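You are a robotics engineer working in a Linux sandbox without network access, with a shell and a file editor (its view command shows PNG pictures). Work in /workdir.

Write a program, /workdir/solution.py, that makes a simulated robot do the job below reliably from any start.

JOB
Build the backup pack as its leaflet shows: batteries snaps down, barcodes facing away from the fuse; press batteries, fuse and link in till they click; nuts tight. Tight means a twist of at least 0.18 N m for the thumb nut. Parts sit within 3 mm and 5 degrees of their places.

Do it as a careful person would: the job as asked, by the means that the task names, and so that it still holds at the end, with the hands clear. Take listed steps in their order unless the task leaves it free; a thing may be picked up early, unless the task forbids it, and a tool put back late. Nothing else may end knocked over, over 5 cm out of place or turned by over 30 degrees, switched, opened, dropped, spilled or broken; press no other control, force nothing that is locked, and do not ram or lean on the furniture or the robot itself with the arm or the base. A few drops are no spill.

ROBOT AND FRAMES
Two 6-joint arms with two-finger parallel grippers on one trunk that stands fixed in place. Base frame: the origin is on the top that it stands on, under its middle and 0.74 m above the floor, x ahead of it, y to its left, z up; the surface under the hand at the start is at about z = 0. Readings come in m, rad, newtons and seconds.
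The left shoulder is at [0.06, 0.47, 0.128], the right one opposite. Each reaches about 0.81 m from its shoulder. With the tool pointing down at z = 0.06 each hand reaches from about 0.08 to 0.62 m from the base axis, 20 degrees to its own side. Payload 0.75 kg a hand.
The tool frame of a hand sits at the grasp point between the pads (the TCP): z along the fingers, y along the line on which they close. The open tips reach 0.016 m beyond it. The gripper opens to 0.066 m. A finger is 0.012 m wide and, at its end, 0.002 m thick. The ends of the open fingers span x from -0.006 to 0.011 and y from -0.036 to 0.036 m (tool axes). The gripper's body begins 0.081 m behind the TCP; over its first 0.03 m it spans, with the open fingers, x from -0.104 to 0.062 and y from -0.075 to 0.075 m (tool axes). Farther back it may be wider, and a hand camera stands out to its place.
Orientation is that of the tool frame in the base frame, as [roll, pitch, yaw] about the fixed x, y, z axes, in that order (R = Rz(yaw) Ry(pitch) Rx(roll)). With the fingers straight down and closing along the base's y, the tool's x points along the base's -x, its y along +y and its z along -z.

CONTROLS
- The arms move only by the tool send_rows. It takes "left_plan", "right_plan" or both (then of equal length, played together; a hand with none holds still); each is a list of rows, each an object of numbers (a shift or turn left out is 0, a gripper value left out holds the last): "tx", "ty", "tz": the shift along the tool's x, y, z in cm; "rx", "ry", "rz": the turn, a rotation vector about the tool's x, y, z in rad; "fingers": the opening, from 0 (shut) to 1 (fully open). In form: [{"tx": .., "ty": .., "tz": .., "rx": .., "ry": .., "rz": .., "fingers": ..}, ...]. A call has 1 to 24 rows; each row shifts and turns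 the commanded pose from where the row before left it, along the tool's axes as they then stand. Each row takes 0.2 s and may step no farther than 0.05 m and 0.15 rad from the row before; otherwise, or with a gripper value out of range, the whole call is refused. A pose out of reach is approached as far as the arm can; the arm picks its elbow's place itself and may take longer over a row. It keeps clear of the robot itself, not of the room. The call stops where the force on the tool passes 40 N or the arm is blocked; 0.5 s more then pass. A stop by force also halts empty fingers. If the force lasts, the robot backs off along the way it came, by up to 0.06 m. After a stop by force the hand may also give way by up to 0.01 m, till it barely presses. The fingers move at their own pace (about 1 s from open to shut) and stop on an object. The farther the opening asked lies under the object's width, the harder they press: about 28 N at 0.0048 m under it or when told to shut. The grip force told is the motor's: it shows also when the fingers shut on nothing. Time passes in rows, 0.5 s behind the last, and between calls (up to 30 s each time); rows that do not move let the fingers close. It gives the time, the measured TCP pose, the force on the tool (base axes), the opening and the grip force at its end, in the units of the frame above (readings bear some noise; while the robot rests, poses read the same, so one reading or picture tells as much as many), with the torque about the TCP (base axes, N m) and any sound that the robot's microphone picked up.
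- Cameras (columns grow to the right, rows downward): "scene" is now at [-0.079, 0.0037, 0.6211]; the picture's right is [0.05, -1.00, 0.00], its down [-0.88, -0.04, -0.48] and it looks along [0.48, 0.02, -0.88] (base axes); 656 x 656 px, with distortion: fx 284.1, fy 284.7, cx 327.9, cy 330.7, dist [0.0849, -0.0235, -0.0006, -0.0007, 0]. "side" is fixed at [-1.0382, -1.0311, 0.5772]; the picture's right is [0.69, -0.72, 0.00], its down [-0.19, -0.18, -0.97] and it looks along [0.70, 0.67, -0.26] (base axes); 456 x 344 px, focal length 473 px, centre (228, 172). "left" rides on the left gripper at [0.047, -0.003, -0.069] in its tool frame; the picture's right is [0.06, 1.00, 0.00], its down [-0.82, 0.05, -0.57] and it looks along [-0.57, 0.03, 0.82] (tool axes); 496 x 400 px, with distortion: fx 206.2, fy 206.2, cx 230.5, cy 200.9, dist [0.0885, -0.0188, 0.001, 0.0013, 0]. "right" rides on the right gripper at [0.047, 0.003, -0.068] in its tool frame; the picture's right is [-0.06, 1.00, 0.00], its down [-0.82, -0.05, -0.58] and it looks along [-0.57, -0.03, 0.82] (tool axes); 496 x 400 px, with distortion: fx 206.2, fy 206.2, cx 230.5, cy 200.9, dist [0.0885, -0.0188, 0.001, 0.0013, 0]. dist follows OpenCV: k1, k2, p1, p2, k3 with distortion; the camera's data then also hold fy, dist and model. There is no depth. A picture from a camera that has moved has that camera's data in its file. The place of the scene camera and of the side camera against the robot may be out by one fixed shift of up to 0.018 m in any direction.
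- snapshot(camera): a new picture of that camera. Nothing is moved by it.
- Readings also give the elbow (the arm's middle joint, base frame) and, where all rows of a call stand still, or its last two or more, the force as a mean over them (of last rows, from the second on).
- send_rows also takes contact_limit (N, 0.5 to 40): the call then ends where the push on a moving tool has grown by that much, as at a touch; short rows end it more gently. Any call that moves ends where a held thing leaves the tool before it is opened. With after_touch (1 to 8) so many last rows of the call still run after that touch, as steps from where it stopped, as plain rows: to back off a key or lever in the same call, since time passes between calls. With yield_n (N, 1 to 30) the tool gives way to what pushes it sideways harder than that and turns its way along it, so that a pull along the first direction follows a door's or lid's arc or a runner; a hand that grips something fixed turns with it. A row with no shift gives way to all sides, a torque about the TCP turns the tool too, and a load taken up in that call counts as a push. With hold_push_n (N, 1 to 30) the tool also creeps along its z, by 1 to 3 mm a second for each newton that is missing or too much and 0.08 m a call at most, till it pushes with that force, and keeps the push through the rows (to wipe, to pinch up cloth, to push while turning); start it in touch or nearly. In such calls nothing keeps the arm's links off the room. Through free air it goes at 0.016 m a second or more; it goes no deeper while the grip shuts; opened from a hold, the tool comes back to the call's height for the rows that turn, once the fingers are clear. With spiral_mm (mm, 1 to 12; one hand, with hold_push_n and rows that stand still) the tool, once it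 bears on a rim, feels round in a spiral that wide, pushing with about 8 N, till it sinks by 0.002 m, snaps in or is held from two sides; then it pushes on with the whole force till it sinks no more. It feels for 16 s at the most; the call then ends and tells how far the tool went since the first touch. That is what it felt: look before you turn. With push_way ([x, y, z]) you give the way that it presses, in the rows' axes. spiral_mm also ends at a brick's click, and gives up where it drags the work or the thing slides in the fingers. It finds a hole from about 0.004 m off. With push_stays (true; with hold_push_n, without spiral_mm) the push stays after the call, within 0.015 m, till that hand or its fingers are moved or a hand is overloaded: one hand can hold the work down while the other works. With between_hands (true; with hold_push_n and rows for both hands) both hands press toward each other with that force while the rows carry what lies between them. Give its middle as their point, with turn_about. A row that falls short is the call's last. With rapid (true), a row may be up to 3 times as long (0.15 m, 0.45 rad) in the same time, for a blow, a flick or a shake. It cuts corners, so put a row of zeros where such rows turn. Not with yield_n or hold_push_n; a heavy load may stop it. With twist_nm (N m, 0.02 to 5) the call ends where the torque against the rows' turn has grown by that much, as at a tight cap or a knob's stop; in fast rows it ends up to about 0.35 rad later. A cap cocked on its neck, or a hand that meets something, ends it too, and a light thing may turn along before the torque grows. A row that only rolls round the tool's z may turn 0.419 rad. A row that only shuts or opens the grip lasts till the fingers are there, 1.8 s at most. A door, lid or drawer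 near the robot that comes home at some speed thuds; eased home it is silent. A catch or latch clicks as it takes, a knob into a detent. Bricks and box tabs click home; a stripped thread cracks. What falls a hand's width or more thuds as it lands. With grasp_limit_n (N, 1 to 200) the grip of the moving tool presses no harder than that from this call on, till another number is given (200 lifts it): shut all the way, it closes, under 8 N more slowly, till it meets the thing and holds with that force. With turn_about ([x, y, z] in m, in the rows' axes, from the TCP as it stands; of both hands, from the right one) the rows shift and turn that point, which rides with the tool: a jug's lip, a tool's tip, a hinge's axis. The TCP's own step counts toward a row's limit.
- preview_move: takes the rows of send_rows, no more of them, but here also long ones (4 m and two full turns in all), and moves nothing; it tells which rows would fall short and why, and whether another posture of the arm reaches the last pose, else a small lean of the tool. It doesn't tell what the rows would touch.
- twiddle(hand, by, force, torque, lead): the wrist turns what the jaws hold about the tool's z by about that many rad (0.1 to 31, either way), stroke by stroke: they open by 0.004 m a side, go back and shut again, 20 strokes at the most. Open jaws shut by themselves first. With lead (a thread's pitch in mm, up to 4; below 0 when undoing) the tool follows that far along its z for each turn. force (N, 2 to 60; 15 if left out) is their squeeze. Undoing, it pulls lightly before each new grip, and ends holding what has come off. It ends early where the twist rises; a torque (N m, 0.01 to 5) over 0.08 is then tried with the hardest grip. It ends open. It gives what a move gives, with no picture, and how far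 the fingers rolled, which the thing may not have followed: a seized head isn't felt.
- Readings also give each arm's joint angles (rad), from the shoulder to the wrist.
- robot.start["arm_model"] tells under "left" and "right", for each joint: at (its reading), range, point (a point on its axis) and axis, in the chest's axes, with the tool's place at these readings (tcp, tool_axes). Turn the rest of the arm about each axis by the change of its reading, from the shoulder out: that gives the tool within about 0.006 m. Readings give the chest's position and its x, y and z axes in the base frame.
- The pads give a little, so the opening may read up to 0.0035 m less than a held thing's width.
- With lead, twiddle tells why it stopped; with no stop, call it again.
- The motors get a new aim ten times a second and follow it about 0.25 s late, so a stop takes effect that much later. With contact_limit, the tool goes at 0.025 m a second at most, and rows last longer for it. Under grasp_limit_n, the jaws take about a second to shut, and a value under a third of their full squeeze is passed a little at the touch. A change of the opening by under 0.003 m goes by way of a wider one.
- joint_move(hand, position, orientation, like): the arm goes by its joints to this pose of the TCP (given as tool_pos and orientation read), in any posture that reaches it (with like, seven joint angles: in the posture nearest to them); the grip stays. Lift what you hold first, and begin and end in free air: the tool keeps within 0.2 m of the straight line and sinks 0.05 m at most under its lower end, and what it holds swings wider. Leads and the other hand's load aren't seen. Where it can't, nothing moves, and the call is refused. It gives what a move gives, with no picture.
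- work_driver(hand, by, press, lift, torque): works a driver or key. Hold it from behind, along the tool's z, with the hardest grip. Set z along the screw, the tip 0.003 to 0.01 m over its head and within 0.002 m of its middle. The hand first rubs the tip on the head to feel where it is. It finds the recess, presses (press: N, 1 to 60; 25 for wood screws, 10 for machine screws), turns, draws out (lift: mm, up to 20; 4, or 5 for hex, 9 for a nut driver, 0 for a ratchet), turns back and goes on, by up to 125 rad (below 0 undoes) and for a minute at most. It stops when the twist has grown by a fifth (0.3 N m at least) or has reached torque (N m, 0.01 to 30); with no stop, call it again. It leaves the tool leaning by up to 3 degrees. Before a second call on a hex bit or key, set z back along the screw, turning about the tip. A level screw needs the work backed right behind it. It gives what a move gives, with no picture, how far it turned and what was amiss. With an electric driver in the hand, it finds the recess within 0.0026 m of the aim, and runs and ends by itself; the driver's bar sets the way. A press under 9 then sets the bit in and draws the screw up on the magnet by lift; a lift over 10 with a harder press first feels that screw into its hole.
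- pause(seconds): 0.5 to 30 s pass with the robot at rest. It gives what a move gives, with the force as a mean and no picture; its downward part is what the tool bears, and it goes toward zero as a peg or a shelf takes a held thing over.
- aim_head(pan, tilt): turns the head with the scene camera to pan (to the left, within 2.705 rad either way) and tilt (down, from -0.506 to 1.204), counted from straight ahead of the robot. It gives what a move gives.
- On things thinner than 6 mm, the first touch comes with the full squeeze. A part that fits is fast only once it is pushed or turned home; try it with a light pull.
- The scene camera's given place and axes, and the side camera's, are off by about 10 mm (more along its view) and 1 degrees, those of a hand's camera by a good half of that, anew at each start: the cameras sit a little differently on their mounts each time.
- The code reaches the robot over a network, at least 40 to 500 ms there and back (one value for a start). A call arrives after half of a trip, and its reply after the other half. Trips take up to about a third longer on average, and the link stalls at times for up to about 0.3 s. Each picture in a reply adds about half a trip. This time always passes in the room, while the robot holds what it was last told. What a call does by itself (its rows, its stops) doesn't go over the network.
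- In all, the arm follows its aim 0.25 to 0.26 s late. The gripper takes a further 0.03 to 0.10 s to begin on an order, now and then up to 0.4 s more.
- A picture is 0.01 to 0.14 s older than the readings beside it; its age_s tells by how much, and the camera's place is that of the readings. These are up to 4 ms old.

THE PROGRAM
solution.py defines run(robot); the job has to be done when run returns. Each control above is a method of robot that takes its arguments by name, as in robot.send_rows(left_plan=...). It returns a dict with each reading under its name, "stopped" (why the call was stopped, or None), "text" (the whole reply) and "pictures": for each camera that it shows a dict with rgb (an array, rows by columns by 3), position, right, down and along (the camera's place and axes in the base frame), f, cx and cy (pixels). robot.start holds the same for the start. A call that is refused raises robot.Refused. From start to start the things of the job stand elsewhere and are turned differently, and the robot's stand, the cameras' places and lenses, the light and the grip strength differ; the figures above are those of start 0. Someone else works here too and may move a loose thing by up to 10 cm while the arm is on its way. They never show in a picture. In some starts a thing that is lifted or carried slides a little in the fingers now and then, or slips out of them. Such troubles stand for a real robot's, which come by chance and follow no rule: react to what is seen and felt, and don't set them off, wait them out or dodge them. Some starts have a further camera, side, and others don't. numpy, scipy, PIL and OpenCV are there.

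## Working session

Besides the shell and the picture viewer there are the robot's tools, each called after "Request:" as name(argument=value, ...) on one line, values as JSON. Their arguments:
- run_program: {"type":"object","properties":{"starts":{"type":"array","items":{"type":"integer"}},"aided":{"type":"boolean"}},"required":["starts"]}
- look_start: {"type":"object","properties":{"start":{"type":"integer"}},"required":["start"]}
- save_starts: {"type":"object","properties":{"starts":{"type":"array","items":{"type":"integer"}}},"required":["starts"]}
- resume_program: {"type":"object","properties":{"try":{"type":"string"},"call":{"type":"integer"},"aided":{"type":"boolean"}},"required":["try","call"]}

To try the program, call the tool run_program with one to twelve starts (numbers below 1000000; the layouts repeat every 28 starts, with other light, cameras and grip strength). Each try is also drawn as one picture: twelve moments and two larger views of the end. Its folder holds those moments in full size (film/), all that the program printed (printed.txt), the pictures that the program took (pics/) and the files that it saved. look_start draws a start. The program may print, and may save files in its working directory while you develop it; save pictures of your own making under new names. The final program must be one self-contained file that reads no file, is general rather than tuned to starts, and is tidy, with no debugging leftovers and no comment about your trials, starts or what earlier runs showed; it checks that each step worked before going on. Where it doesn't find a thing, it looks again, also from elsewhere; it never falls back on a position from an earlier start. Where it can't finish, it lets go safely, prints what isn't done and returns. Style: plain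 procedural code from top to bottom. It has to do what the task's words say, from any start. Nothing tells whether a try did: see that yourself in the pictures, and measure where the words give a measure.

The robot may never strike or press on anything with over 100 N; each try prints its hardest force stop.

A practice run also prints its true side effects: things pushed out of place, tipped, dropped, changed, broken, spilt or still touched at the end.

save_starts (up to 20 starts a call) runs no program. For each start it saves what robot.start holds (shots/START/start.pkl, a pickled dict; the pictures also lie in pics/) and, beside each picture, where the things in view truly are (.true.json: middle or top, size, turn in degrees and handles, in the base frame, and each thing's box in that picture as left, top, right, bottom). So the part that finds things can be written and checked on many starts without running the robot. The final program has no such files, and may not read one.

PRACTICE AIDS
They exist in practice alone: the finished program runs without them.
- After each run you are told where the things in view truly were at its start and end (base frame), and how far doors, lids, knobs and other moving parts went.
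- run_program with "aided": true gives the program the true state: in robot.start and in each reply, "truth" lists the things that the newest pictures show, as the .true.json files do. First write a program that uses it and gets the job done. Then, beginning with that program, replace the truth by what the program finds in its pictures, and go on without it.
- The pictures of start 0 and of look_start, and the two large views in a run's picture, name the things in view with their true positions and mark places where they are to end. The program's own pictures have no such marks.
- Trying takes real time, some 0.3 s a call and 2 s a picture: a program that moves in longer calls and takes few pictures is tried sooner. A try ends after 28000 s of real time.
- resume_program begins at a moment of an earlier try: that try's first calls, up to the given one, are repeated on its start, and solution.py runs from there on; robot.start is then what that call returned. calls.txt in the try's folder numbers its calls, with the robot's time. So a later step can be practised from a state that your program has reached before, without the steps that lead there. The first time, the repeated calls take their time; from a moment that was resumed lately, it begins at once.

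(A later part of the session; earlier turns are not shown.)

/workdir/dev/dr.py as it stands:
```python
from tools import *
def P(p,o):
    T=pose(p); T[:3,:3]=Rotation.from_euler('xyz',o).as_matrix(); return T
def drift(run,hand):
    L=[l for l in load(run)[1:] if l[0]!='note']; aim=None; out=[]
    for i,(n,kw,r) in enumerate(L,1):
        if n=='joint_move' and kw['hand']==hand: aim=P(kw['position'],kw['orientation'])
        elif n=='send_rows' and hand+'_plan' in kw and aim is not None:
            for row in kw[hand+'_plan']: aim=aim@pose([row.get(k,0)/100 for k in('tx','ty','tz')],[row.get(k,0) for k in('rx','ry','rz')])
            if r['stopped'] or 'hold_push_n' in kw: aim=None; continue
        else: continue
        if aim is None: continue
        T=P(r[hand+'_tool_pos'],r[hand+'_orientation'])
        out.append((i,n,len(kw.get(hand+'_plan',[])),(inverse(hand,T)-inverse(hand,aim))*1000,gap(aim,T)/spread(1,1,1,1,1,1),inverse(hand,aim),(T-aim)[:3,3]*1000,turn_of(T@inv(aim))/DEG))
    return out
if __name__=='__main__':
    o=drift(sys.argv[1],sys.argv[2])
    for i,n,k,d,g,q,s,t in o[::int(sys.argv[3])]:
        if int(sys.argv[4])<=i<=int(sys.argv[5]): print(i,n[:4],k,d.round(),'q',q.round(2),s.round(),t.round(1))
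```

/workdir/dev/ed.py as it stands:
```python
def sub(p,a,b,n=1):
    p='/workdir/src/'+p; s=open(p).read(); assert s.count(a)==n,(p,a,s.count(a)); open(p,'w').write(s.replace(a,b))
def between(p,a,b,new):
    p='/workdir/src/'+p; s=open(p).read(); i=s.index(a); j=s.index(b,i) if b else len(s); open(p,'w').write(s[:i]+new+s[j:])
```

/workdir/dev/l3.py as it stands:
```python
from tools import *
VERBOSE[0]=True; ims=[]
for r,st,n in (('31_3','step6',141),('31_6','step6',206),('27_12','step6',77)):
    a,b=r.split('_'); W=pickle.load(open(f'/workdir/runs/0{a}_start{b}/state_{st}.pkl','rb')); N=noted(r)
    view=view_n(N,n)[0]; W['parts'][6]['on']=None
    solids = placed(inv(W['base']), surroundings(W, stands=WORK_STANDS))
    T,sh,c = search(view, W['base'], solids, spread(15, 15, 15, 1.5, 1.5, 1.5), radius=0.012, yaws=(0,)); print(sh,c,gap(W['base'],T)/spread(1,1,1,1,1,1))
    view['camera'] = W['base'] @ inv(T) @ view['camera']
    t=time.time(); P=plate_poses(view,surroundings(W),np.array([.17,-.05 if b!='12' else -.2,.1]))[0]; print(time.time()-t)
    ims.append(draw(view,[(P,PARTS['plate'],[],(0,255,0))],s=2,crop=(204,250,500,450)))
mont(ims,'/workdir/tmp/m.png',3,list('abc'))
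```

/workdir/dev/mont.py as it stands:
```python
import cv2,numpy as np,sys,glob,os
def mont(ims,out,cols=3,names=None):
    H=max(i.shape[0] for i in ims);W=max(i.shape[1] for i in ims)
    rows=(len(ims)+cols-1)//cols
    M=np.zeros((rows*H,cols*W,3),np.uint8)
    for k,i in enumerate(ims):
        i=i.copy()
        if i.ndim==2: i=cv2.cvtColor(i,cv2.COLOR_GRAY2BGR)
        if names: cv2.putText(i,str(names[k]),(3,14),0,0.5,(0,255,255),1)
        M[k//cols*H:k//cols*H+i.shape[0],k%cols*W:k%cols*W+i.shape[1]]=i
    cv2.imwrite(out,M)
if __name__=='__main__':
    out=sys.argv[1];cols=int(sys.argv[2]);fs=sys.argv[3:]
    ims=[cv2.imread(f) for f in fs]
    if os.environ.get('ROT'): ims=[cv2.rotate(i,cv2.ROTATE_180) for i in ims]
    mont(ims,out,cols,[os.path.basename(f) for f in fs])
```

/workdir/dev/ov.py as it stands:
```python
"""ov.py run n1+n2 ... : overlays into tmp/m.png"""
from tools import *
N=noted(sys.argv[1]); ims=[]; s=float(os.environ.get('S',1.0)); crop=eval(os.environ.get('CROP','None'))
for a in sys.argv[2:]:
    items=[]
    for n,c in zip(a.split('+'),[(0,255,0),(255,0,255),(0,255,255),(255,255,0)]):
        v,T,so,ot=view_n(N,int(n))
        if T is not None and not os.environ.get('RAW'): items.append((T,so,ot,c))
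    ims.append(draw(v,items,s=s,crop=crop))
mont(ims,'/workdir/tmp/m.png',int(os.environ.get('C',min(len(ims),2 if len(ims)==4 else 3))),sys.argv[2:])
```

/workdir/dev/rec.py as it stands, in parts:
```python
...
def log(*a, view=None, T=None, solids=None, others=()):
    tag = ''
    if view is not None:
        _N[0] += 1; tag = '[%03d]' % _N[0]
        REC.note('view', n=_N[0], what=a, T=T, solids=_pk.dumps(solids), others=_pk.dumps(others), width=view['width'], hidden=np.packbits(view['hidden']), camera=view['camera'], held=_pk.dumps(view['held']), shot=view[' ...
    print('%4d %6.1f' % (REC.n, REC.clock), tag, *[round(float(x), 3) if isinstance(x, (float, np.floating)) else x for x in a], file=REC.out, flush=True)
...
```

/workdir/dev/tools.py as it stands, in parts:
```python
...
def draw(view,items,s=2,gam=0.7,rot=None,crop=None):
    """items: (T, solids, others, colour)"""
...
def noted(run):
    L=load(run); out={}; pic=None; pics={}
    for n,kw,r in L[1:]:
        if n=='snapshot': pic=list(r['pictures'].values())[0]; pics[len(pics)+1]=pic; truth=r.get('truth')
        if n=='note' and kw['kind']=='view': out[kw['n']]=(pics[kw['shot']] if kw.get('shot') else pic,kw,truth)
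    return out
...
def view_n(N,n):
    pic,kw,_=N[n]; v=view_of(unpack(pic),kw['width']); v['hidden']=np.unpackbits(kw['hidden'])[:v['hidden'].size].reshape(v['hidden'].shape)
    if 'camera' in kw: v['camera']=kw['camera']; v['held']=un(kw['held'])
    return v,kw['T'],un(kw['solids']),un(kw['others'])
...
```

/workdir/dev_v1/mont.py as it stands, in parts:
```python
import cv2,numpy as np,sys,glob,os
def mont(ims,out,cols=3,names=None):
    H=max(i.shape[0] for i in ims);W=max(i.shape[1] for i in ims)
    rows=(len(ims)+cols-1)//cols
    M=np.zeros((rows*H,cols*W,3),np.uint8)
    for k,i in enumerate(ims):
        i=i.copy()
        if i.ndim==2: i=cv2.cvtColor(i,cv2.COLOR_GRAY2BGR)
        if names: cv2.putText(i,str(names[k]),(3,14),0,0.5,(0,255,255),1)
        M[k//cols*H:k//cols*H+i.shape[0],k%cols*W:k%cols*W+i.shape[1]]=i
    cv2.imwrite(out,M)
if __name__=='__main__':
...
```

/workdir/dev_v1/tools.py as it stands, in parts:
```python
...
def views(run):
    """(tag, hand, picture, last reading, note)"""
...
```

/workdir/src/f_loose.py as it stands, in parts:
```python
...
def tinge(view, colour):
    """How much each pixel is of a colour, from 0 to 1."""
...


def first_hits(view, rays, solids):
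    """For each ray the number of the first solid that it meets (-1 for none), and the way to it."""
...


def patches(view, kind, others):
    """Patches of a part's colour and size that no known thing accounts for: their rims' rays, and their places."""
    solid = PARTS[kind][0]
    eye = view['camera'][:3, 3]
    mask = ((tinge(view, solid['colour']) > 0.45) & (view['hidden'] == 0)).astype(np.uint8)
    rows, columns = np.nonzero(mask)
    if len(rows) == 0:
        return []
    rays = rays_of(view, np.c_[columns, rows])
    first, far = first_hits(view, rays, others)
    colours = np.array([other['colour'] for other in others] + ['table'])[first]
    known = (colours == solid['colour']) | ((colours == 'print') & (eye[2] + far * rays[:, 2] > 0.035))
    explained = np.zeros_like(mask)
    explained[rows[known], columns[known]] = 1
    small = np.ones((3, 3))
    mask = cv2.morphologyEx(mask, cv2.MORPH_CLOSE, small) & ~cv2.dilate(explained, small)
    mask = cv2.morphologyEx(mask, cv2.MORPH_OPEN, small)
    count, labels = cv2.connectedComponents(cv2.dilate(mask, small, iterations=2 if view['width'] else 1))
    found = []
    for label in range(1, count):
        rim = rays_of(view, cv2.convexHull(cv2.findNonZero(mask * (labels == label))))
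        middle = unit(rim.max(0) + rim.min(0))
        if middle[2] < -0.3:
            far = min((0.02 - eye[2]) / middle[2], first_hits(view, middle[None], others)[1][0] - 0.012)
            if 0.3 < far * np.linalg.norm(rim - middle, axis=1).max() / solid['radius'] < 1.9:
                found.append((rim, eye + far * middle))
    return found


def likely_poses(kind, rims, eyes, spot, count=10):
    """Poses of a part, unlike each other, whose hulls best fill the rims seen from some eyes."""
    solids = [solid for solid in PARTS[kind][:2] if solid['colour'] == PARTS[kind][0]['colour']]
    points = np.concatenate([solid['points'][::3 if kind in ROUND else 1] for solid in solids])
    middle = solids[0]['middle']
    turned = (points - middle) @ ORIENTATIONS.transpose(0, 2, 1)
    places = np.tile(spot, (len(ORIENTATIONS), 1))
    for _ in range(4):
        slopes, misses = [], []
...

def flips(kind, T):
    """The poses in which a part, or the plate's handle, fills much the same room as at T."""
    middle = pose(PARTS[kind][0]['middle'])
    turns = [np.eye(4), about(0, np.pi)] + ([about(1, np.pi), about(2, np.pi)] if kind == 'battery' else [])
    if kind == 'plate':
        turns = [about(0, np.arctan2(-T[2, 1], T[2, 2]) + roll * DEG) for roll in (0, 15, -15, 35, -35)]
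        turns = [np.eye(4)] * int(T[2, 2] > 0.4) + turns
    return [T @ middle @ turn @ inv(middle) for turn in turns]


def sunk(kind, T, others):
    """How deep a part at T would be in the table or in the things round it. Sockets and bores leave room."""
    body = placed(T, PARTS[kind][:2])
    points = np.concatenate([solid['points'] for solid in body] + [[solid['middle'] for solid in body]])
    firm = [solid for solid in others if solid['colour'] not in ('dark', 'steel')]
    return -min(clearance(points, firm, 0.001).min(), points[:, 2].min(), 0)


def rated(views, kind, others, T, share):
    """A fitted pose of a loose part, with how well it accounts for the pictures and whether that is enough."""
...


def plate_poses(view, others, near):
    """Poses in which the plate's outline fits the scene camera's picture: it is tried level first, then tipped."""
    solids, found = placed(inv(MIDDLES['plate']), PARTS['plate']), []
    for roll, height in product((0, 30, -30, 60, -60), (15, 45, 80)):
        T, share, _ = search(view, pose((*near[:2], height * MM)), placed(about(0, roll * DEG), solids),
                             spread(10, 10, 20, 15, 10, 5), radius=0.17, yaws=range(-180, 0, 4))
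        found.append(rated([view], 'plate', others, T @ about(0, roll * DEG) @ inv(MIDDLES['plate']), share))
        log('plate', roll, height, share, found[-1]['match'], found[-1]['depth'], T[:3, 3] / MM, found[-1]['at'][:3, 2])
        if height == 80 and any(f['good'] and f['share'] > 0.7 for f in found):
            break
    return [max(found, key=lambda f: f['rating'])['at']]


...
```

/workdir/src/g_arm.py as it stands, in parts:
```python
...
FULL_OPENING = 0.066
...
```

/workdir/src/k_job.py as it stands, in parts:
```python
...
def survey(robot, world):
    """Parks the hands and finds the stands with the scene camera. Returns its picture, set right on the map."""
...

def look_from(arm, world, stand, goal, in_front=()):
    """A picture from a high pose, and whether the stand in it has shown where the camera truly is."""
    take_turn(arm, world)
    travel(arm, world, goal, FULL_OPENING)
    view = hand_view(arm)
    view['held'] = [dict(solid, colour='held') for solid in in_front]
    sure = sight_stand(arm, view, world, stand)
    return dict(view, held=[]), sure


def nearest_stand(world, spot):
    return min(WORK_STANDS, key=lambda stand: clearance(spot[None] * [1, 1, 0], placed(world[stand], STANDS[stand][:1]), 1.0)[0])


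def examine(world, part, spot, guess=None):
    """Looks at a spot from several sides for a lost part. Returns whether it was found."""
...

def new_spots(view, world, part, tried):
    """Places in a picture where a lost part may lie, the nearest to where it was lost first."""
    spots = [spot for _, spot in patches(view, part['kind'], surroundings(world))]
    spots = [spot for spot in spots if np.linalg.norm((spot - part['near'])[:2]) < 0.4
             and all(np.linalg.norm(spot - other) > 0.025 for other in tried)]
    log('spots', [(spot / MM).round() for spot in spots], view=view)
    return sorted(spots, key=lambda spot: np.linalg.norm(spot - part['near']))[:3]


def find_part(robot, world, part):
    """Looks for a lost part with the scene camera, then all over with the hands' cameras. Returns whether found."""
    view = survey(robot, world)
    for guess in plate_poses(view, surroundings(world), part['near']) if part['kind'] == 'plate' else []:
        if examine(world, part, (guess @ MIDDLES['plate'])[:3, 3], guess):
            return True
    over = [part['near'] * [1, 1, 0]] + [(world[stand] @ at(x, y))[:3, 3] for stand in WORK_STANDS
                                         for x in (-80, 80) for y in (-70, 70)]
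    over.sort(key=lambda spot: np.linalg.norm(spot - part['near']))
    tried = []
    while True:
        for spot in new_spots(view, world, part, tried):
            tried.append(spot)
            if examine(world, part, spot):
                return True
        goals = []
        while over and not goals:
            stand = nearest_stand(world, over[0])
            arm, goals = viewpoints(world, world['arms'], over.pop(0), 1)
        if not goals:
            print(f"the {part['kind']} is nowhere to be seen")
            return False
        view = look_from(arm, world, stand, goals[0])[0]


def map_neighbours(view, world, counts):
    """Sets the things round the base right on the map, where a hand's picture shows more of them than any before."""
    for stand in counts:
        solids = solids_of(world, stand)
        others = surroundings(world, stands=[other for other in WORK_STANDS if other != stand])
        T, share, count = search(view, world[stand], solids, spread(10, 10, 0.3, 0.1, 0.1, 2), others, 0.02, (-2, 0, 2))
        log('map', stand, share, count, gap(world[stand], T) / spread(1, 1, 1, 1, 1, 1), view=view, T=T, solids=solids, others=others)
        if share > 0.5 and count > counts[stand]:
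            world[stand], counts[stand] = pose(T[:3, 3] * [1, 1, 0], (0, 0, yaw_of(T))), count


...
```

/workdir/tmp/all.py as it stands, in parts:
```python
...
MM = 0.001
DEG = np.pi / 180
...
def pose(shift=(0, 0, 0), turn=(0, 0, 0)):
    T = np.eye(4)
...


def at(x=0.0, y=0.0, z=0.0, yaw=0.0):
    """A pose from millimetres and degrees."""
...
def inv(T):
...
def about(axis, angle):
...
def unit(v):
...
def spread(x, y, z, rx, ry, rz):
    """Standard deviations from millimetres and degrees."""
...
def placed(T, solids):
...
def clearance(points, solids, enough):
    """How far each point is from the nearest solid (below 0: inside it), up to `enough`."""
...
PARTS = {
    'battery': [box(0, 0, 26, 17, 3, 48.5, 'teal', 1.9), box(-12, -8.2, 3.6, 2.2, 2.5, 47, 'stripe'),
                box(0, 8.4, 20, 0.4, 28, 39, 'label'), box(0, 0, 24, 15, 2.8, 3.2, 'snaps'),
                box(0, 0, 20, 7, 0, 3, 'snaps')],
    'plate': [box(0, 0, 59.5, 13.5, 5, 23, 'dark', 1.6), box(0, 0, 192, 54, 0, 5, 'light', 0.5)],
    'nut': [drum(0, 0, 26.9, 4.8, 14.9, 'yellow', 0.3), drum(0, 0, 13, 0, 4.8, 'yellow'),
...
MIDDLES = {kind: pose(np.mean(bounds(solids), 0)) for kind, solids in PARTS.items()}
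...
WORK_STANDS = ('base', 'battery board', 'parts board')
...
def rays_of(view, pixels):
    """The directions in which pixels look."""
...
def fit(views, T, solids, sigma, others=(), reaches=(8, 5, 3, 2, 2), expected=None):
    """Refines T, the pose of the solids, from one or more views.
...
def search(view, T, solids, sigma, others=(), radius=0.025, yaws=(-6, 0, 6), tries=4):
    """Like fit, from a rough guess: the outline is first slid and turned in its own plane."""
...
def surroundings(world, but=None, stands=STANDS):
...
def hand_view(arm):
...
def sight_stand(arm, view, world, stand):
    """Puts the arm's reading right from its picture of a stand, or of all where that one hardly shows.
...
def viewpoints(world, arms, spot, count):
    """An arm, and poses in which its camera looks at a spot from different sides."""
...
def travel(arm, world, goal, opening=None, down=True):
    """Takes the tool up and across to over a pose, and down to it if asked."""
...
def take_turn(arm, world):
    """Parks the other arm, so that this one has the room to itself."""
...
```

```bash
cd /workdir; awk '$1>=96 && $1<=198' runs/034_start14/log.txt | grep -E "spots|locate|scene" | cut -c1-230 | head -30; echo; awk '$1>=384 && $1<=470' runs/034_start22/log.txt | grep -E "spots|locate|scene|plate|stand" | cut -c1-200 | head -30
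```

```text
  98  173.7 [073] scene [ -0.78   7.37 -21.42  -0.18   0.12   0.22]
  98  173.7 [074] spots [array([190., -13.,  20.])]
 107  196.9 [079] locate battery 1 [(0.17, 0.24, 0, 77), (0.14, 0.24, 0, 76), (0.11, 0.24, 0, 109), (0.08, 0.25, 1, 109)]
 110  208.5 [081] spots [array([231., -16.,  20.])]
 122  238.4 [087] spots []
 125  245.5 [089] spots [array([184., -76.,  20.])]
 138  278.3 [095] spots [array([248.,  68.,  25.])]
 150  309.1 [101] spots [array([265., -98.,  23.])]
 161  333.5 [107] spots [array([196.,  49.,  20.])]
 171  359.9 [112] locate battery 1 [(0.02, 0.37, 6, 19), (0.02, 0.22, 3, 53), (0.0, 0.15, 4, 127), (0.03, 0.31, 9, 24)]
 174  372.1 [114] spots []
 177  378.1 [116] spots []
 179  381.6 [118] spots []
 182  387.1 [120] spots [array([ 158., -213.,   31.])]
 191  409.6 [125] locate battery 1 [(0.31, 0.15, 0, 83), (0.26, 0.14, 0, 90), (0.2, 0.13, 0, 97), (0.18, 0.13, 0, 91)]
 193  417.5 [127] spots []
 196  422.9 [129] spots []
 198  426.4 [131] spots []

 384  888.6  INJECTED plate 32 34 [162.97  35.43 125.23]
 387  893.8 [231] stand base 0.582 [136.88  37.7    6.7 ] -89.337
 387  893.8 [232] stand battery board 0.991 [150.86 303.28   8.59] -90.321
 387  893.8 [233] stand parts board 0.822 [ 124.29 -235.09   -0.52] -62.203
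 387  893.8 [234] stand leaflet 0.615 [278.61 -51.33  21.41] -83.948
 387  893.8 [235] scene [ 0.5  -1.29  2.37 -0.38  0.13  0.06]
 387  893.8  plate 0 15 0.596 0.036 0.008 [99.67 49.55 20.93] [-0.1   0.02  0.99]
 387  893.8  plate 0 45 0.576 0.068 0 [93.98 44.09 41.94] [-0.01 -0.01  1.  ]
 387  893.8  plate 0 80 0.697 0.062 0 [83.69 35.6  81.24] [0.19 0.03 0.98]
 387  893.8  plate 30 15 0.601 0.067 0.009 [96.67 49.74 19.35] [-0.43 -0.01  0.9 ]
 387  893.8  plate 30 45 0.596 0.076 0.001 [86.73 31.8  45.25] [-0.58  0.02  0.81]
 387  893.8  plate 30 80 0.635 0.081 0 [77.04 34.89 72.71] [-0.67  0.03  0.74]
 387  893.8  plate -30 15 0.534 0.863 0.006 [208.24  38.71  15.92] [ 0.39 -0.01  0.92]
 387  893.8  plate -30 45 0.575 0.713 0.001 [193.1   32.68  48.19] [0.44 0.02 0.9 ]
 387  893.8  plate -30 80 0.692 0.063 0 [83.97 35.44 81.43] [0.23 0.02 0.97]
 387  893.8  plate 60 15 0.568 0.388 0.006 [91.35 91.69 26.81] [-0.61 -0.11  0.78]
 387  893.8  plate 60 45 0.568 0.345 0 [84.11 89.24 48.61] [-0.67  0.06  0.74]
 387  893.8  plate 60 80 0.621 0.094 0 [73.27 36.35 81.65] [-0.74  0.05  0.67]
 387  893.8  plate -60 15 0.65 0.89 0.023 [195.43  27.44  10.87] [0.89 0.02 0.46]
 387  893.8  plate -60 45 0.581 0.491 0.006 [181.53  33.46  41.35] [0.89 0.01 0.45]
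 387  893.8  plate -60 80 0.641 0.148 0 [70.69 36.22 80.64] [0.9  0.03 0.44]
 396  938.5 [240] locate plate 0 [(0.18, 0.4, 4, 14), (0.23, 0.38, 5, 13), (0.22, 0.37, 5, 13), (0.21, 0.36, 5, 13)]
 396  938.5 [241] spots [array([178.,  39.,  81.]), array([127.,  80.,  82.]), array([127.,  37.,  82.]), array([127.,  -5.,  82.]), array([ 125., -306.,   33.]), array([ 105., -267.,   33.])]
 406  975.6 [246] locate plate 1 [(0.16, 0.22, 1, 52), (0.22, 0.15, 3, 60), (0.16, 0.25, 7, 52), (0.1, 0.41, 10, 64)]
 415 1013.0 [251] locate plate 2 [(0.17, 0.18, 2, 62), (0.1, 0.12, 1, 65), (0.18, 0.25, 6, 63), (0.17, 0.2, 6, 64)]
 425 1066.4 [256] locate plate 2 [(0.33, 0.15, 0, 8), (0.29, 0.15, 0, 9), (0.32, 0.26, 5, 28), (0.28, 0.29, 5, 32)]
 428 1091.9 [258] spots [array([ 122., -129.,   20.]), array([120., 190.,  20.]), array([112.,   0.,  33.]), array([111.,  76.,  33.]), array([296., -34.,  32.])]
 437 1123.9 [263] locate plate 2 [(0.39, 0.37, 3, 18), (0.25, 0.28, 0, 23), (0.32, 0.26, 1, 25), (0.28, 0.32, 2, 24)]
 446 1169.8 [268] locate plate 1 [(0.18, 0.31, 41, 50), (0.1, 0.26, 48, 50), (0.23, 0.26, 51, 52), (0.09, 0.26, 49, 50)]
 456 1207.4 [273] locate plate 2 [(0.4, 0.28, 12, 23), (0.4, 0.26, 12, 23), (0.39, 0.27, 13, 22), (0.39, 0.27, 13, 22)]
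```

```bash
cd /workdir/dev; python3 - <<'E'
from tools import *
N=noted('34_14'); M=noted('34_22')
ims=[draw(view_n(N,74)[0],[],s=3,crop=(230,190,395,323))]+[draw(view_n(N,n)[0],[],s=1) for n in (76,101)]
ims+=[draw(view_n(M,235)[0],[],s=3,crop=(230,190,395,323))]+[draw(view_n(M,n)[0],[],s=1) for n in (237,243)]
mont(ims,'/workdir/tmp/m.png',3,['14 scene','76','101','22 scene','237','243'])
E
awk '$1>=146 && $1<=162' /workdir/runs/034_start14/log.txt | cut -c1-200
```

```text
 146  298.8 [098] sight base 0.852 207 [-0.98  0.74 -0.09 -0.28 -0.17  0.06] unlike 0.081
 148  303.1 [099] sight base 0.483 179 [-2.98  1.43 -0.17 -0.1  -0.01  0.13] unlike 0.133
 150  309.1 [100] sight base 0.707 220 [-0.41 -0.41 -0.54  0.02 -0.14 -0.08] unlike 0.153
 150  309.1 [101] spots [array([265., -98.,  23.])]
 153  317.8 [102] sight parts board 0.791 107 [-2.09  1.64  0.4  -0.27  0.24  0.13] unlike 0.069
 155  321.2 [103] sight parts board 0.689 119 [-0.31 -0.08  0.2   0.08 -0.16  0.11] unlike 0.15
 157  324.8 [104] sight parts board 0.815 104 [-0.28  0.6  -0.13  0.08  0.16  0.19] unlike 0.087
 159  329.1 [105] sight parts board 0.819 137 [-0.29 -0.43 -0.16  0.07  0.02  0.05] unlike 0.088
 161  333.5 [106] sight parts board 0.891 303 [-1.34  1.24  2.38  0.01 -0.89 -0.02] unlike 0.082
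 161  333.5 [107] spots [array([196.,  49.,  20.])]
```

View /workdir/tmp/m.png

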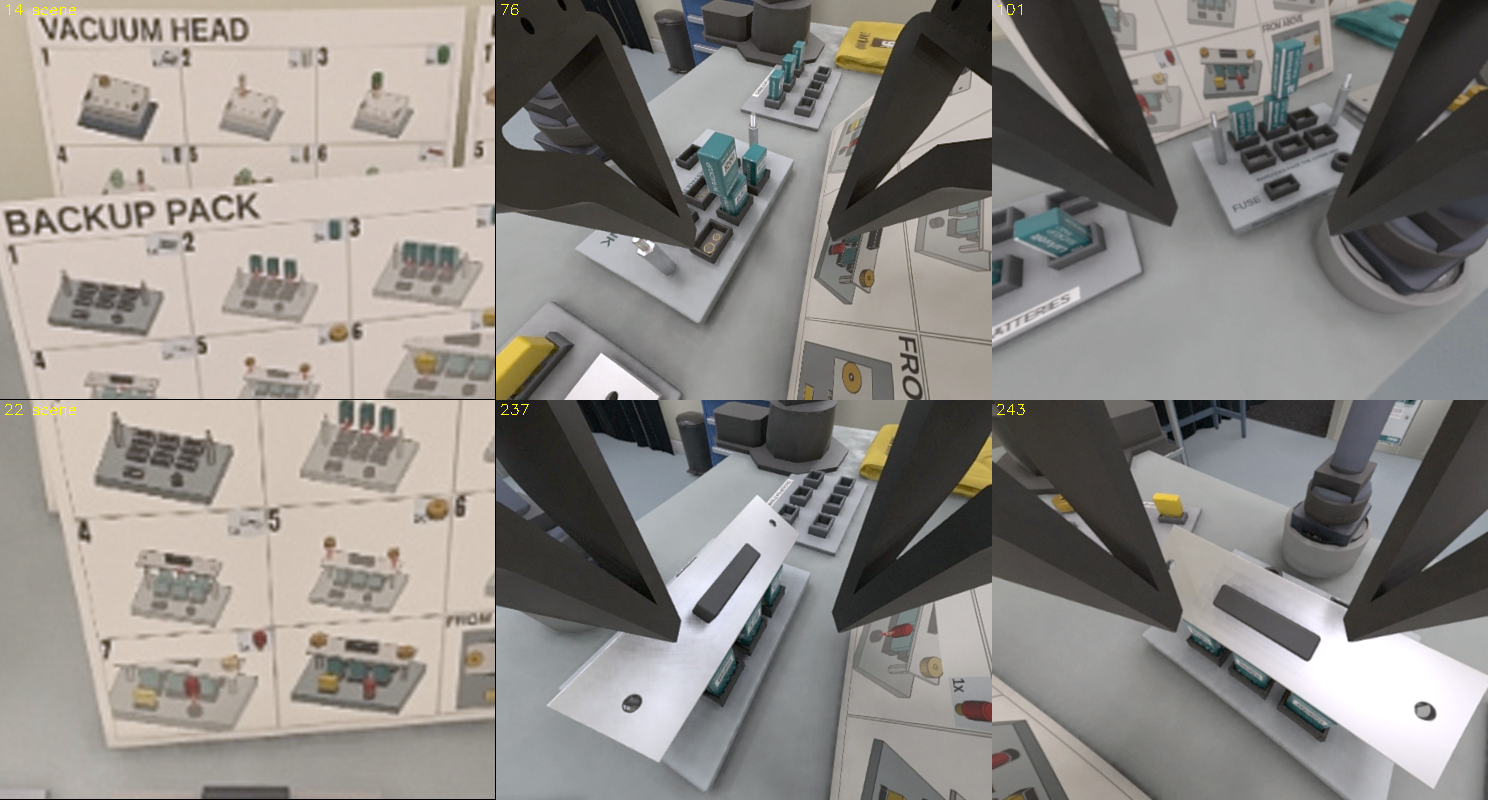

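```bash
cd /workdir; awk '$1>=757 && $1<=770' runs/034_start17/log.txt | cut -c1-170; echo; awk '$1>=78 && $1<=92' runs/034_start3/log.txt | grep -vE "sight" | cut -c1-170;  echo; awk '$1>=403 && $1<=417' runs/034_start10/log.txt | grep -vE "sight" | cut -c1-170; echo; awk '$1>=432 && $1<=450' runs/034_start17/log.txt | grep -vE "sight" | cut -c1-170; grep -c "has not clicked" runs/03[0-4]_*/log.txt | tr '\n' ' '
```

```text
 757 1843.7  at grasp [ 1.11  1.07 -0.8  -0.16  0.27  0.3 ] [0.6 0.8 1.1]
 758 1845.2  gripped 31.2 [ 1.04  0.58 -0.59 -0.04  0.21 -0.04] [-0.1  0.4  3.8]
 761 1849.6 [403] held fuse 0.848 63 [-0.79 -0.09  0.06  0.02 -0.01 -0.16]
 761 1849.6 [404] sight parts board 0.4 38 [0.04 0.1  0.09 0.03 0.12 0.41] unlike 0.155
 763 1852.6 [405] held fuse 0.845 63 [-0.8  -0.07  0.05  0.03 -0.01 -0.18]
 763 1852.6 [406] sight parts board 0.293 37 [ 1.15  1.06 -0.67  0.08 -0.02  0.05] unlike 0.118
 763 1852.6  TROUBLE the parts board is not in sight
 765 1856.7 [407] stand base 0.851 [166.64   6.05  -5.09] -83.5
 765 1856.7 [408] stand battery board 0.944 [143.09 292.02  -4.37] -93.862
 765 1856.7 [409] stand parts board 0.771 [ 153.22 -231.69   -1.8 ] -85.286
 765 1856.7 [410] stand leaflet 0.726 [291.84  33.96   0.03] -92.037
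 765 1856.7 [411] scene [  0.58   4.41 -10.03  -0.44  -0.67  -0.34]
 767 1864.1 [412] held fuse 0.832 62 [-0.85 -0.08  0.04 -0.   -0.01 -0.09]
 767 1864.1 [413] sight parts board 0.292 48 [ 1.16  2.92 -0.45  0.44 -0.06 -0.23] unlike 0.072
 769 1866.0 [414] held fuse 0.834 62 [-0.85 -0.08  0.04  0.   -0.01 -0.11]
 769 1866.0 [415] sight parts board 0.285 47 [ 1.36  2.9  -0.55  0.46 -0.08 -0.37] unlike 0.075

  80  154.9 [059] held battery 0.639 57 [-1.51 -0.04  4.84  0.02  5.98 -0.13]
  82  157.4 [061] held battery 0.617 53 [-1.38 -0.09  4.45  0.01  5.86 -0.11]
  83  159.3  settle [ 1.65 -0.6  -0.72  0.01 -0.    0.2 ]
  84  160.3  settle [ 0.92 -0.28  1.06  0.14  0.05  0.01]
  85  161.3  settle [-0.55  0.89  0.63 -0.22 -0.35  0.3 ]
  86  162.9  entered battery [-1.02  1.17  8.93  0.28  0.16 -0.31] [ 0.8 -1.1  5.1] TRUE [0.199, 0.017, 0.055] yaw -71.0 tilt 6 foot 30
  87  165.2  pressed 13 [-0.96  9.69  4.56  1.43  0.26 -0.15] [ 2.4  0.5 13.3] 
  88  167.4  pressed 19 [-1.1  11.87  3.48  2.47 -0.27  0.33] [-4.3 -8.1 19.4] 
  89  169.8  pressed 25 [-1.57 12.5   3.62  3.46 -1.02  0.58] [-3.7 -9.3 22.9] 
  92  173.2  TROUBLE the battery has not clicked

 404 1221.3 [284] held battery 0.509 30 [-6.91  0.06  5.77 -0.08 -0.55  0.09]
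 406 1223.7 [286] held battery 0.55 29 [-5.91  0.1   3.95 -0.09 -1.23  0.09]
 407 1226.3  settle [-3.   -1.99 -0.72  0.12 -0.02  0.32]
 408 1227.4  settle [-0.52 -3.24 -2.39  0.51 -0.01  0.43]
 409 1228.5  settle [-1.37 -2.01 -2.1   0.32 -0.32  0.17]
 410 1229.7  settle [-0.34 -1.15 -2.29  0.55 -0.38  0.17]
 411 1231.7  entered battery [ 2.17  1.73  6.99 -0.05 -0.33 -0.6 ] [-0.5 -0.2  4. ] TRUE [0.287, 0.11, 0.013] yaw 24.0 tilt 90 foot 0
 412 1233.8  pressed 13 [ 2.15  3.52  5.49 -0.03 -0.67 -1.11] [-0.7  6.7 19.2] 
 413 1236.1  pressed 19 [ 1.28 11.18  0.09  0.1  -0.75 -0.94] [-0.3  3.8 18.3] 
 414 1238.6  pressed 25 [ 1.32 11.08  0.19 -0.19 -0.29 -0.93] [-3.2  9.8 16.8] 
 417 1242.2  TROUBLE the battery has not clicked

 432 1151.1  at grasp [-0.33 -1.2   0.04  0.18 -0.15  0.08] [0.1 0.2 0.7]
 433 1152.6  gripped 59.3 [-0.63 -1.22  0.43  0.06 -0.03  0.19] [0.  0.  4.3]
 437 1161.2 [300] held plate 0.848 244 [ 0.01  0.24  0.14 -0.39  0.09  0.28]
 438 1163.2  settle [ 2.6   0.64  0.58 -0.01  0.26 -0.12]
 439 1164.2  settle [ 1.55  0.21  0.38 -0.01  0.09 -0.13]
 440 1165.2  settle [ 1.41  0.51  1.28 -0.01  0.09 -0.13]
 441 1166.2  settle [ 1.28  0.79  0.48 -0.01  0.09 -0.13]
 442 1168.0  entered plate [-1.34 -0.42 14.4   0.3   0.81  0.15] [-1.1 -4.3  9.2] TRUE [0.194, 0.004, 0.095] yaw 96.0 tilt 1 foot 82
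 443 1173.8   > send_rows ['the right tool went since the first touch: [0.0004, 0.0, -0.0095]', 'stopped in row 3 (right hand): it sank and bears again, or is held from t
 443 1173.8  spiral [ 0.15 -0.03  4.49  0.73 -2.86 -0.15] [ 0.2  0.  -1.1]
 444 1175.2  down [-0.8   0.16  3.68  0.73 -2.46 -0.15] [ 0.6 -2.1 10.4]
 444 1175.2  TROUBLE the plate does not go down the studs
 448 1181.2 [302] stand base 0.851 [167.05   5.62  -7.16] -83.592
 448 1181.2 [303] stand battery board 0.944 [143.05 292.    -4.34] -93.809
 448 1181.2 [304] stand parts board 0.809 [ 155.47 -233.66   -5.58] -85.357
 448 1181.2 [305] stand leaflet 0.724 [291.83  34.     0.02] -92.046
 448 1181.2 [306] scene [  0.9    4.95 -11.     0.36  -0.59  -0.22]
 450 1185.7 [307] held plate 0.898 257 [-0.1   0.3   0.15 -0.6   0.13  0.08]
runs/030_start12/log.txt:0 runs/030_start19/log.txt:0 runs/030_start5/log.txt:0 runs/030_start7/log.txt:1 runs/031_start3/log.txt:0 runs/031_start6/log.txt:0 runs/031_start8/log.txt:0 runs/031_start9/log.txt:0 runs/032_start11/log.txt:0 runs/032_start2/log.txt:0 runs/032_start20/log.txt:0 runs/032_start26/log.txt:0 runs/033_start20/log.txt:0 runs/034_start10/log.txt:2 runs/034_start14/log.txt:0 runs/034_start17/log.txt:0 runs/034_start22/log.txt:0 runs/034_start3/log.txt:1 runs/034_start9/log.txt:1 
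```

```bash
cd /workdir; cat runs/03[0-4]_*/log.txt | grep -E "entered battery|pressed|spiral" | awk '/entered/{if(l)print l; l=""} {l=l" | "$0} END{print l}' | python3 -c "
import sys,re
import numpy as np
rows=[]
for l in sys.stdin:
    p=l.split(' | ')[1:]
    v=lambda s:[float(x) for x in re.search(r'\[([^\]]*)\]',s).group(1).split()]
    e=v(p[0]); foot=re.search(r'tilt (\d+) foot (-?\d+)',p[0])
    rest=[(q.split()[2]+(q.split()[3] if 'pressed' in q else ''),v(q)[2],'snap' in q) for q in p[1:]]
    first=[r for r in rest if r[0]=='pressed13'][:1]
    rows.append((e,foot.groups() if foot else None,rest,first))
print(len(rows),'first press clicked',sum(1 for r in rows if r[3] and r[3][0][2]))
for e,f,rest,first in rows:
    if not(first and first[0][2]): print(np.round(e,1),f,rest[:5])
print('est height at entry, clicked ones',np.percentile([r[0][2] for r in rows if r[3] and r[3][0][2]],[5,25,50,75,95]))
print('est height after press, clicked ones',np.percentile([r[3][0][1] for r in rows if r[3] and r[3][0][2]],[0,5,25,50,75,95,100]))
"
```

```text
84 first press clicked 79
[ 0.1  0.6  6.3  0.1 -0.1  0.2] ('1', '28') [('pressed13', 2.38, False), ('pressed19', 1.54, False), ('pressed25', 1.16, False)]
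[ 1.  -0.4  8.5  0.   0.1 -0.3] ('2', '31') [('pressed13', 1.4, False), ('pressed19', -1.52, True)]
[ 0.7 -1.   7.  -0.1 -0.2 -0. ] ('3', '31') [('pressed13', 5.88, False), ('pressed19', 5.67, False), ('pressed25', 5.17, False)]
[ 2.2  1.7  7.  -0.  -0.3 -0.6] ('90', '0') [('pressed13', 5.49, False), ('pressed19', 0.09, False), ('pressed25', 0.19, False)]
[-1.   1.2  8.9  0.3  0.2 -0.3] ('6', '30') [('pressed13', 4.56, False), ('pressed19', 3.48, False), ('pressed25', 3.62, False)]
est height at entry, clicked ones [ 6.149  6.99   7.81   8.64  10.032]
est height after press, clicked ones [-2.93  -1.224 -0.62  -0.24   0.06   0.667  3.56 ]
```

```bash
cd /workdir/dev; S=1 python3 ov.py 34_17 404 406 415
```

```text
(no output)
```

View /workdir/tmp/m.png

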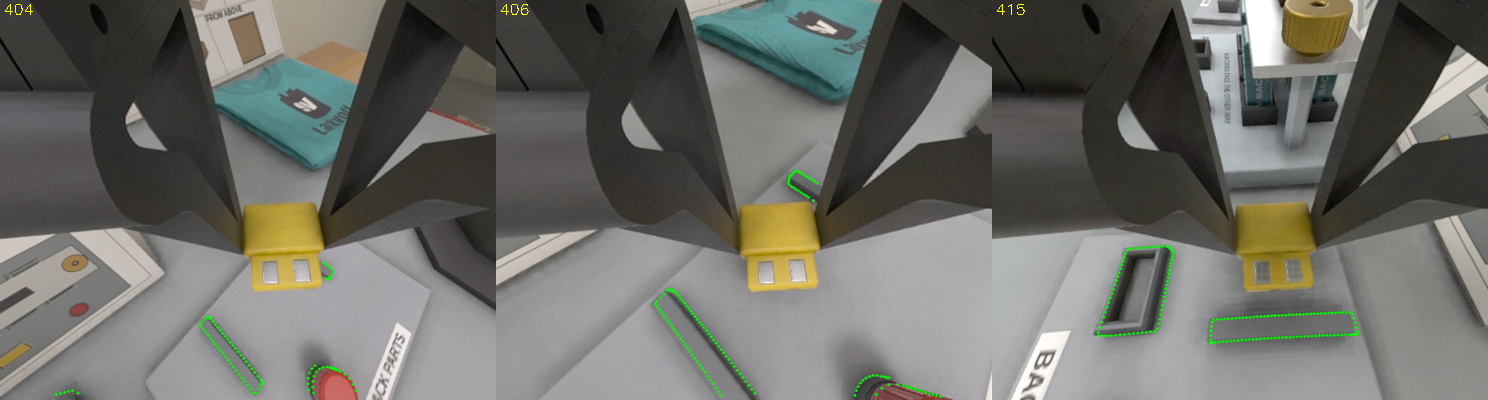

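```bash
cd /workdir; grep -E "   > |detour" runs/034_start22/log.txt | grep -v heard | cut -c1-250 | head -12; grep -E "   > " runs/034_start{3,9,14,17}/log.txt | grep -vE "heard|torque grew|first touch" | cut -c1-300 | head; awk '$1>=544 && $1<=551' runs/034_start22/log.txt | cut -c1-200; cd dev; python3 dr.py 34_22 right 1 544 552
```

```text
 211  474.6  detour [np.float64(-7.9), np.float64(14.0)]
 511 1423.5  detour [np.float64(-3.1), np.float64(0.8)]
 544 1546.9  detour [np.float64(-5.2), np.float64(-4.0), np.float64(-13.6), np.float64(-4.0)]
 549 1558.5  detour [np.float64(-19.7), np.float64(-21.9), np.float64(-10.7), np.float64(-21.9)]
 550 1564.4   > send_rows ["right hand out of reach, approached as far as the arm can: row 18 (row 18: the arm would meet the robot's body; short by 0.009 m and 0.035 rad)"]
 615 1880.5  detour [np.float64(-4.8), np.float64(0.0)]
 642 1977.5  detour [np.float64(-9.2), np.float64(0.4)]
 709 2259.9  detour [np.float64(-5.1), np.float64(-3.6), np.float64(-11.5), np.float64(-3.6)]
 714 2271.8  detour [np.float64(-20.4), np.float64(-22.5), np.float64(-9.8), np.float64(-21.6)]
 715 2277.9   > send_rows ["right hand out of reach, approached as far as the arm can: row 18 (row 18: the arm would meet the robot's body; short by 0.009 m and 0.035 rad)"]
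 771 2553.2  detour [np.float64(-4.6), np.float64(0.0)]
 805 2669.8  detour [np.float64(-3.7), np.float64(14.0)]
runs/034_start17/log.txt: 125  250.9   > send_rows ["right hand out of reach, approached as far as the arm can: row 1 (row 1: the arm would meet the robot's body; short by 0.004 m and 0.0 rad)"]
runs/034_start17/log.txt: 126  251.7   > send_rows ["right hand out of reach, approached as far as the arm can: row 1 (row 1: the arm would meet the robot's body; short by 0.012 m and 0.017 rad)"]
runs/034_start17/log.txt: 127  252.5   > send_rows ["right hand out of reach, approached as far as the arm can: row 1 (row 1: the arm would meet the robot's body; short by 0.012 m and 0.017 rad)"]
 544 1546.9 [321] sight base 0.981 88 [ 2.81 -2.17 -1.11 -0.73 -1.36  0.23] unlike 0.221
 544 1546.9  detour [np.float64(-5.2), np.float64(-4.0), np.float64(-13.6), np.float64(-4.0)]
 547 1554.7 [322] sight base 0.6 91 [-4.61 -0.03  0.38 -0.42  2.17  0.22] unlike 0.205
 549 1558.5 [323] sight base 0.429 87 [-0.99  0.14  0.27 -0.04  0.52  0.21] unlike 0.098
 549 1558.5  detour [np.float64(-19.7), np.float64(-21.9), np.float64(-10.7), np.float64(-21.9)]
 550 1564.4   > send_rows ["right hand out of reach, approached as far as the arm can: row 18 (row 18: the arm would meet the robot's body; short by 0.009 m and 0.035 rad)"]
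 550 1564.4  TROUBLE the right hand can't get over its place
545 send 24 [ 6. 19.  7. -4.  8. 12.] q [ 1.86 -0.14  2.09 -0.25  0.69  0.44] [ -1.  -3. -11.] [-1.8 -0.4 -0.3]
546 send 2 [ 6. 19.  8. -6.  7. 12.] q [ 1.86 -0.14  2.09 -0.25  0.69  0.44] [ -0.  -3. -11.] [-1.8 -0.5 -0.2]
548 send 8 [-4.  1. 19. 10. -2. -6.] q [ 2.06  0.02  1.92 -0.58  0.95  1.3 ] [ 3. -5. -8.] [-1.3 -0.2 -0.1]
550 send 22 [-111. -100.  197.   -1.  -80. -382.] q [ 1.78  0.46  1.18 -0.03  1.48  2.84] [ 57. -24. -11.] [-1.6 -0.5 15.7]
551 send 2 [-111.  -99.  195.   -1.  -79. -380.] q [ 1.78  0.46  1.18 -0.03  1.48  2.84] [ 57. -24. -11.] [-1.6 -0.5 15.6]
552 join 0 [ 3. 17. 13. -0. -0.  3.] q [ 1.67  0.34  1.36 -0.03  1.41  2.45] [ -1.  -3. -12.] [-1.7 -0.2 -0. ]
```

```bash
cd /workdir; cp -r src src_v3; cd dev; python3 - <<'E'
from ed import *
between('f_loose.py','def patches(','def likely_poses(','''def new_pixels(view, colour, others):
    """The pixels of a colour, and those among them that known things account for."""
    mask = ((tinge(view, colour) > 0.45) & (view['hidden'] == 0)).astype(np.uint8)
    rows, columns = np.nonzero(mask)
    rays = rays_of(view, np.c_[columns, rows])
    first, far = first_hits(view, rays, others)
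    colours = np.array([other['colour'] for other in others] + ['table'])[first]
    known = (colours == colour) | ((colours == 'print') & (view['camera'][2, 3] + far * rays[:, 2] > 0.035))
    explained = np.zeros_like(mask)
    explained[rows[known], columns[known]] = 1
    small = np.ones((3, 3))
    mask, explained = cv2.morphologyEx(mask, cv2.MORPH_CLOSE, small), cv2.dilate(explained, small)
    return cv2.morphologyEx(mask if colour == 'dark' else mask & ~explained, cv2.MORPH_OPEN, small), explained


def patches(view, kind, others):
    """Patches that may show a loose part: the rays round their rims, and where the part may be, lowest first.

    It has to be of the right size there, and to lie on something.
    """
    solid, eye = PARTS[kind][0], view['camera'][:3, 3]
    mask, explained = new_pixels(view, solid['colour'], others)
    spread_by = 2 if view['width'] and kind != 'plate' else 1
    count, labels = cv2.connectedComponents(cv2.dilate(mask, np.ones((3, 3)), iterations=spread_by))
    found = []
    for label in range(1, count):
        own = mask * (labels == label)
        rim = rays_of(view, cv2.convexHull(cv2.findNonZero(own)))
        middle = unit(rim.max(0) + rim.min(0))
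        if middle[2] < -0.3 and np.sum(own & explained) < 0.8 * np.sum(own):
            far = (np.arange(0.012, 0.115, 0.004) - eye[2]) / middle[2]
            size = far * np.linalg.norm(rim - middle, axis=1).max() / solid['radius']
            places = eye + far[:, None] * middle
            borne = np.minimum(clearance(places, others, 0.04), places[:, 2]) < 0.03
            likely = borne & (size > 0.3) & (size < 1.9) & (far < first_hits(view, middle[None], others)[1][0] - 0.008)
            if likely.any():
                found.append((rim, places[likely]))
    return found


def meeting_places(views, kind, others, spot):
    """Places near a spot on which the patches of several views agree, with those patches' rims and eyes."""
    seen = [(view['camera'][:3, 3], patches(view, kind, others)) for view in views]
    seen = [(eye, found) for eye, found in seen if found]
    if not seen:
        return []
    places = np.concatenate([places for _, found in seen for _, places in found])
    misses = [np.array([np.linalg.norm(places[:, None] - own, axis=2).min(1) for _, own in found]) for _, found in seen]
    aside = np.linalg.norm((places - spot)[:, :2], axis=1)
    costs = sum(np.minimum(miss.min(0), 0.02) for miss in misses) + 0.1 * aside + 0.02 * places[:, 2]
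    costs[aside > 0.08] = np.inf
    meetings = []
    while len(meetings) < 2 and np.isfinite(costs.min()):
        k = np.argmin(costs)
        agreeing = [(found[miss[:, k].argmin()][0], eye) for (eye, found), miss in zip(seen, misses) if miss[:, k].min() < 0.02]
        meetings.append((places[k], *zip(*agreeing)))
        costs[np.linalg.norm(places - places[k], axis=1) < 0.035] = np.inf
    return meetings


''')
sub('f_loose.py','def likely_poses(kind, rims, eyes, spot, count=10):','def likely_poses(kind, spot, rims, eyes, count=10):')
between('f_loose.py','def flips(','def sunk(','''def flips(kind, T):
    """The poses in which a part, or the plate's handle, fills much the same room as at T."""
    middle = MIDDLES[kind] if kind == 'fuse' else pose(PARTS[kind][0]['middle'])
    turns = [np.eye(4), about(0, np.pi)]
    if kind == 'battery':
        turns += [about(1, np.pi), about(2, np.pi)]
    if kind == 'fuse':
        turns += [about(1, np.pi / 2), about(1, -np.pi / 2)]
    if kind == 'plate':
        turns = [about(0, np.arctan2(-T[2, 1], T[2, 2]) + roll * DEG) for roll in (0, 15, -15, 35, -35)]
        turns = [np.eye(4)] * int(T[2, 2] > 0.4) + turns
    return [T @ middle @ turn @ inv(middle) for turn in turns]


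''')
between('f_loose.py','def plate_poses(',None,'''def plate_guess(view, others, near):
    """The pose in which the plate's outline best fits the scene camera's picture; its height is left unsure."""
    solids, found = placed(inv(MIDDLES['plate']), PARTS['plate']), []
    for roll, height in product((0, 30, -30, 60, -60), (15, 45, 80)):
        T, share, _ = search(view, pose((*near[:2], height * MM)), placed(about(0, roll * DEG), solids),
                             spread(10, 10, 20, 15, 10, 5), radius=0.17, yaws=range(-180, 0, 4))
        found.append(rated([view], 'plate', others, T @ about(0, roll * DEG) @ inv(MIDDLES['plate']), share))
        if height == 80 and any(f['good'] and f['share'] > 0.7 for f in found):
            break
    return max(found, key=lambda f: f['rating'])['at']


def best_pose(views, kind, others, poses):
    """Fits a part to the pictures from several rough poses, each of them also flipped, and rates the best."""
    solids = placed(inv(MIDDLES[kind]), PARTS[kind])
    reaches = (16, 11, 8, 5, 3, 2, 2) if kind == 'plate' else (8, 6, 4, 3, 2, 2)
    for keep, ways in ((10, 2), (3, 6)):
        found = []
        for start in [T for likely in poses[:keep] for T in flips(kind, likely)[:ways]]:
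            T, share, count = fit(views, start @ MIDDLES[kind], solids, spread(6, 6, 6, 15, 15, 15), others, reaches)
            found.append(rated(views, kind, others, T @ inv(MIDDLES[kind]), share * min(count / 40, 1)))
        found.sort(key=lambda f: -f['rating'])
        poses = [f['at'] for f in found]
    log('locate', kind, [(round(float(f['share']), 2), round(float(f['match']), 2), round(f['depth'] * 1000), int(np.arccos(f['at'][2, 2]) / DEG)) for f in found[:8:2]], view=views[0], T=poses[0], solids=PARTS[kind], others=others)
    return found[0]


def locate(views, kind, others, spot, guess=None):
    """The pose of a loose part near a spot, from several views, or None."""
    guesses = [] if guess is None else [guess]
    for meeting in meeting_places(views, kind, others, spot) or [None] * len(guesses):
        found = best_pose(views, kind, others, guesses + (likely_poses(kind, *meeting) if meeting else []))
        if found['good']:
            return found['at']
    return None
''')
between('k_job.py','def look_from(','def nearest_stand(','''def look_from(arm, world, stand, goal, in_front=()):
    """A picture from a high pose, and whether the stand in it has shown where the camera truly is."""
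    take_turn(arm, world)
    try:
        travel(arm, world, goal, FULL_OPENING)
    except Trouble as trouble:
        print(trouble)
    view = hand_view(arm)
    view['held'] = [dict(solid, colour='held') for solid in in_front]
    sure = sight_stand(arm, view, world, stand)
    return dict(view, held=[]), sure


''')
between('k_job.py','def new_spots(','def map_neighbours(','''def new_spots(view, world, part, tried):
    """Places in a picture where a lost part may lie, the nearest to where it was lost first."""
    spots = [places[0] for _, places in patches(view, part['kind'], surroundings(world))
             if all(np.linalg.norm(places - other, axis=1).min() > 0.025 for other in tried)]
    spots = [spot for spot in spots if np.linalg.norm((spot - part['near'])[:2]) < 0.4]
    log('spots', [(spot / MM).round() for spot in spots], view=view)
    return sorted(spots, key=lambda spot: np.linalg.norm(spot - part['near']))[:2]


def find_part(robot, world, part):
    """Looks for a lost part with the scene camera, then all over with the hands' cameras. Returns whether found."""
    view = survey(robot, world)
    if part['kind'] == 'plate':
        guess = plate_guess(view, surroundings(world), part['near'])
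        if examine(world, part, (guess @ MIDDLES['plate'])[:3, 3], guess):
            return True
    over = [part['near'] * [1, 1, 0]] + [(world[stand] @ at(x, y))[:3, 3] for stand in WORK_STANDS
                                         for x in (-80, 80) for y in (-70, 70)]
    over.sort(key=lambda spot: np.linalg.norm(spot - part['near']))
    tried = []
    while len(tried) < 12:
        for spot in new_spots(view, world, part, tried):
            tried.append(spot)
            if examine(world, part, spot):
                return True
        goals = []
        while over and not goals:
            stand = nearest_stand(world, over[0])
            arm, goals = viewpoints(world, world['arms'], over.pop(0), 1)
        if not goals:
            break
        view = look_from(arm, world, stand, goals[0])[0]
    print(f"the {part['kind']} is nowhere to be seen")
    return False


''')
E
cat l1.py; grep -n "STATE\|state_" l1.py l3.py | head
```

```text
"""l1.py run kind n_locate nviews : redo a locate offline"""
from tools import *
VERBOSE[0]=True
N=noted(sys.argv[1]); kind=sys.argv[2]
for n in map(int,sys.argv[3:]):
    ks=[k for k in range(n-4,n) if N[k][1]['what'][0]=='sight']
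    views=[]
    for k in ks:
        v,T,so,_=view_n(N,k)
        # camera as after the fix
        kw=N[k][1]
        views.append((v,T,so))
    v0,T0,_,others=view_n(N,n)
    # recover pivot from the first view: camera_after = pivot inv(T) camera_before
    out=[]
    for v,T,so in views:
        g=N[ks[len(out)]][1]['what'][4]*spread(1,1,1,1,1,1)
        pivot=T@inv(pose(g[:3],g[3:]))
        v['camera']=pivot@inv(T)@v['camera']; out.append(v)
    spot=(T0@MIDDLES[kind])[:3,3]*[1,1,0]+[0,0,.025]
    t=time.time(); T=locate(out,kind,others,spot); print(time.time()-t, None if T is None else ((T@MIDDLES[kind])[:3,3]/MM,T[:3,2]))
    if T is not None: mont([draw(v,[(T,PARTS[kind],others,(0,255,0))],s=1) for v in out],'/workdir/tmp/m.png',2,[str(k) for k in ks])
l3.py:4:    a,b=r.split('_'); W=pickle.load(open(f'/workdir/runs/0{a}_start{b}/state_{st}.pkl','rb')); N=noted(r)
```

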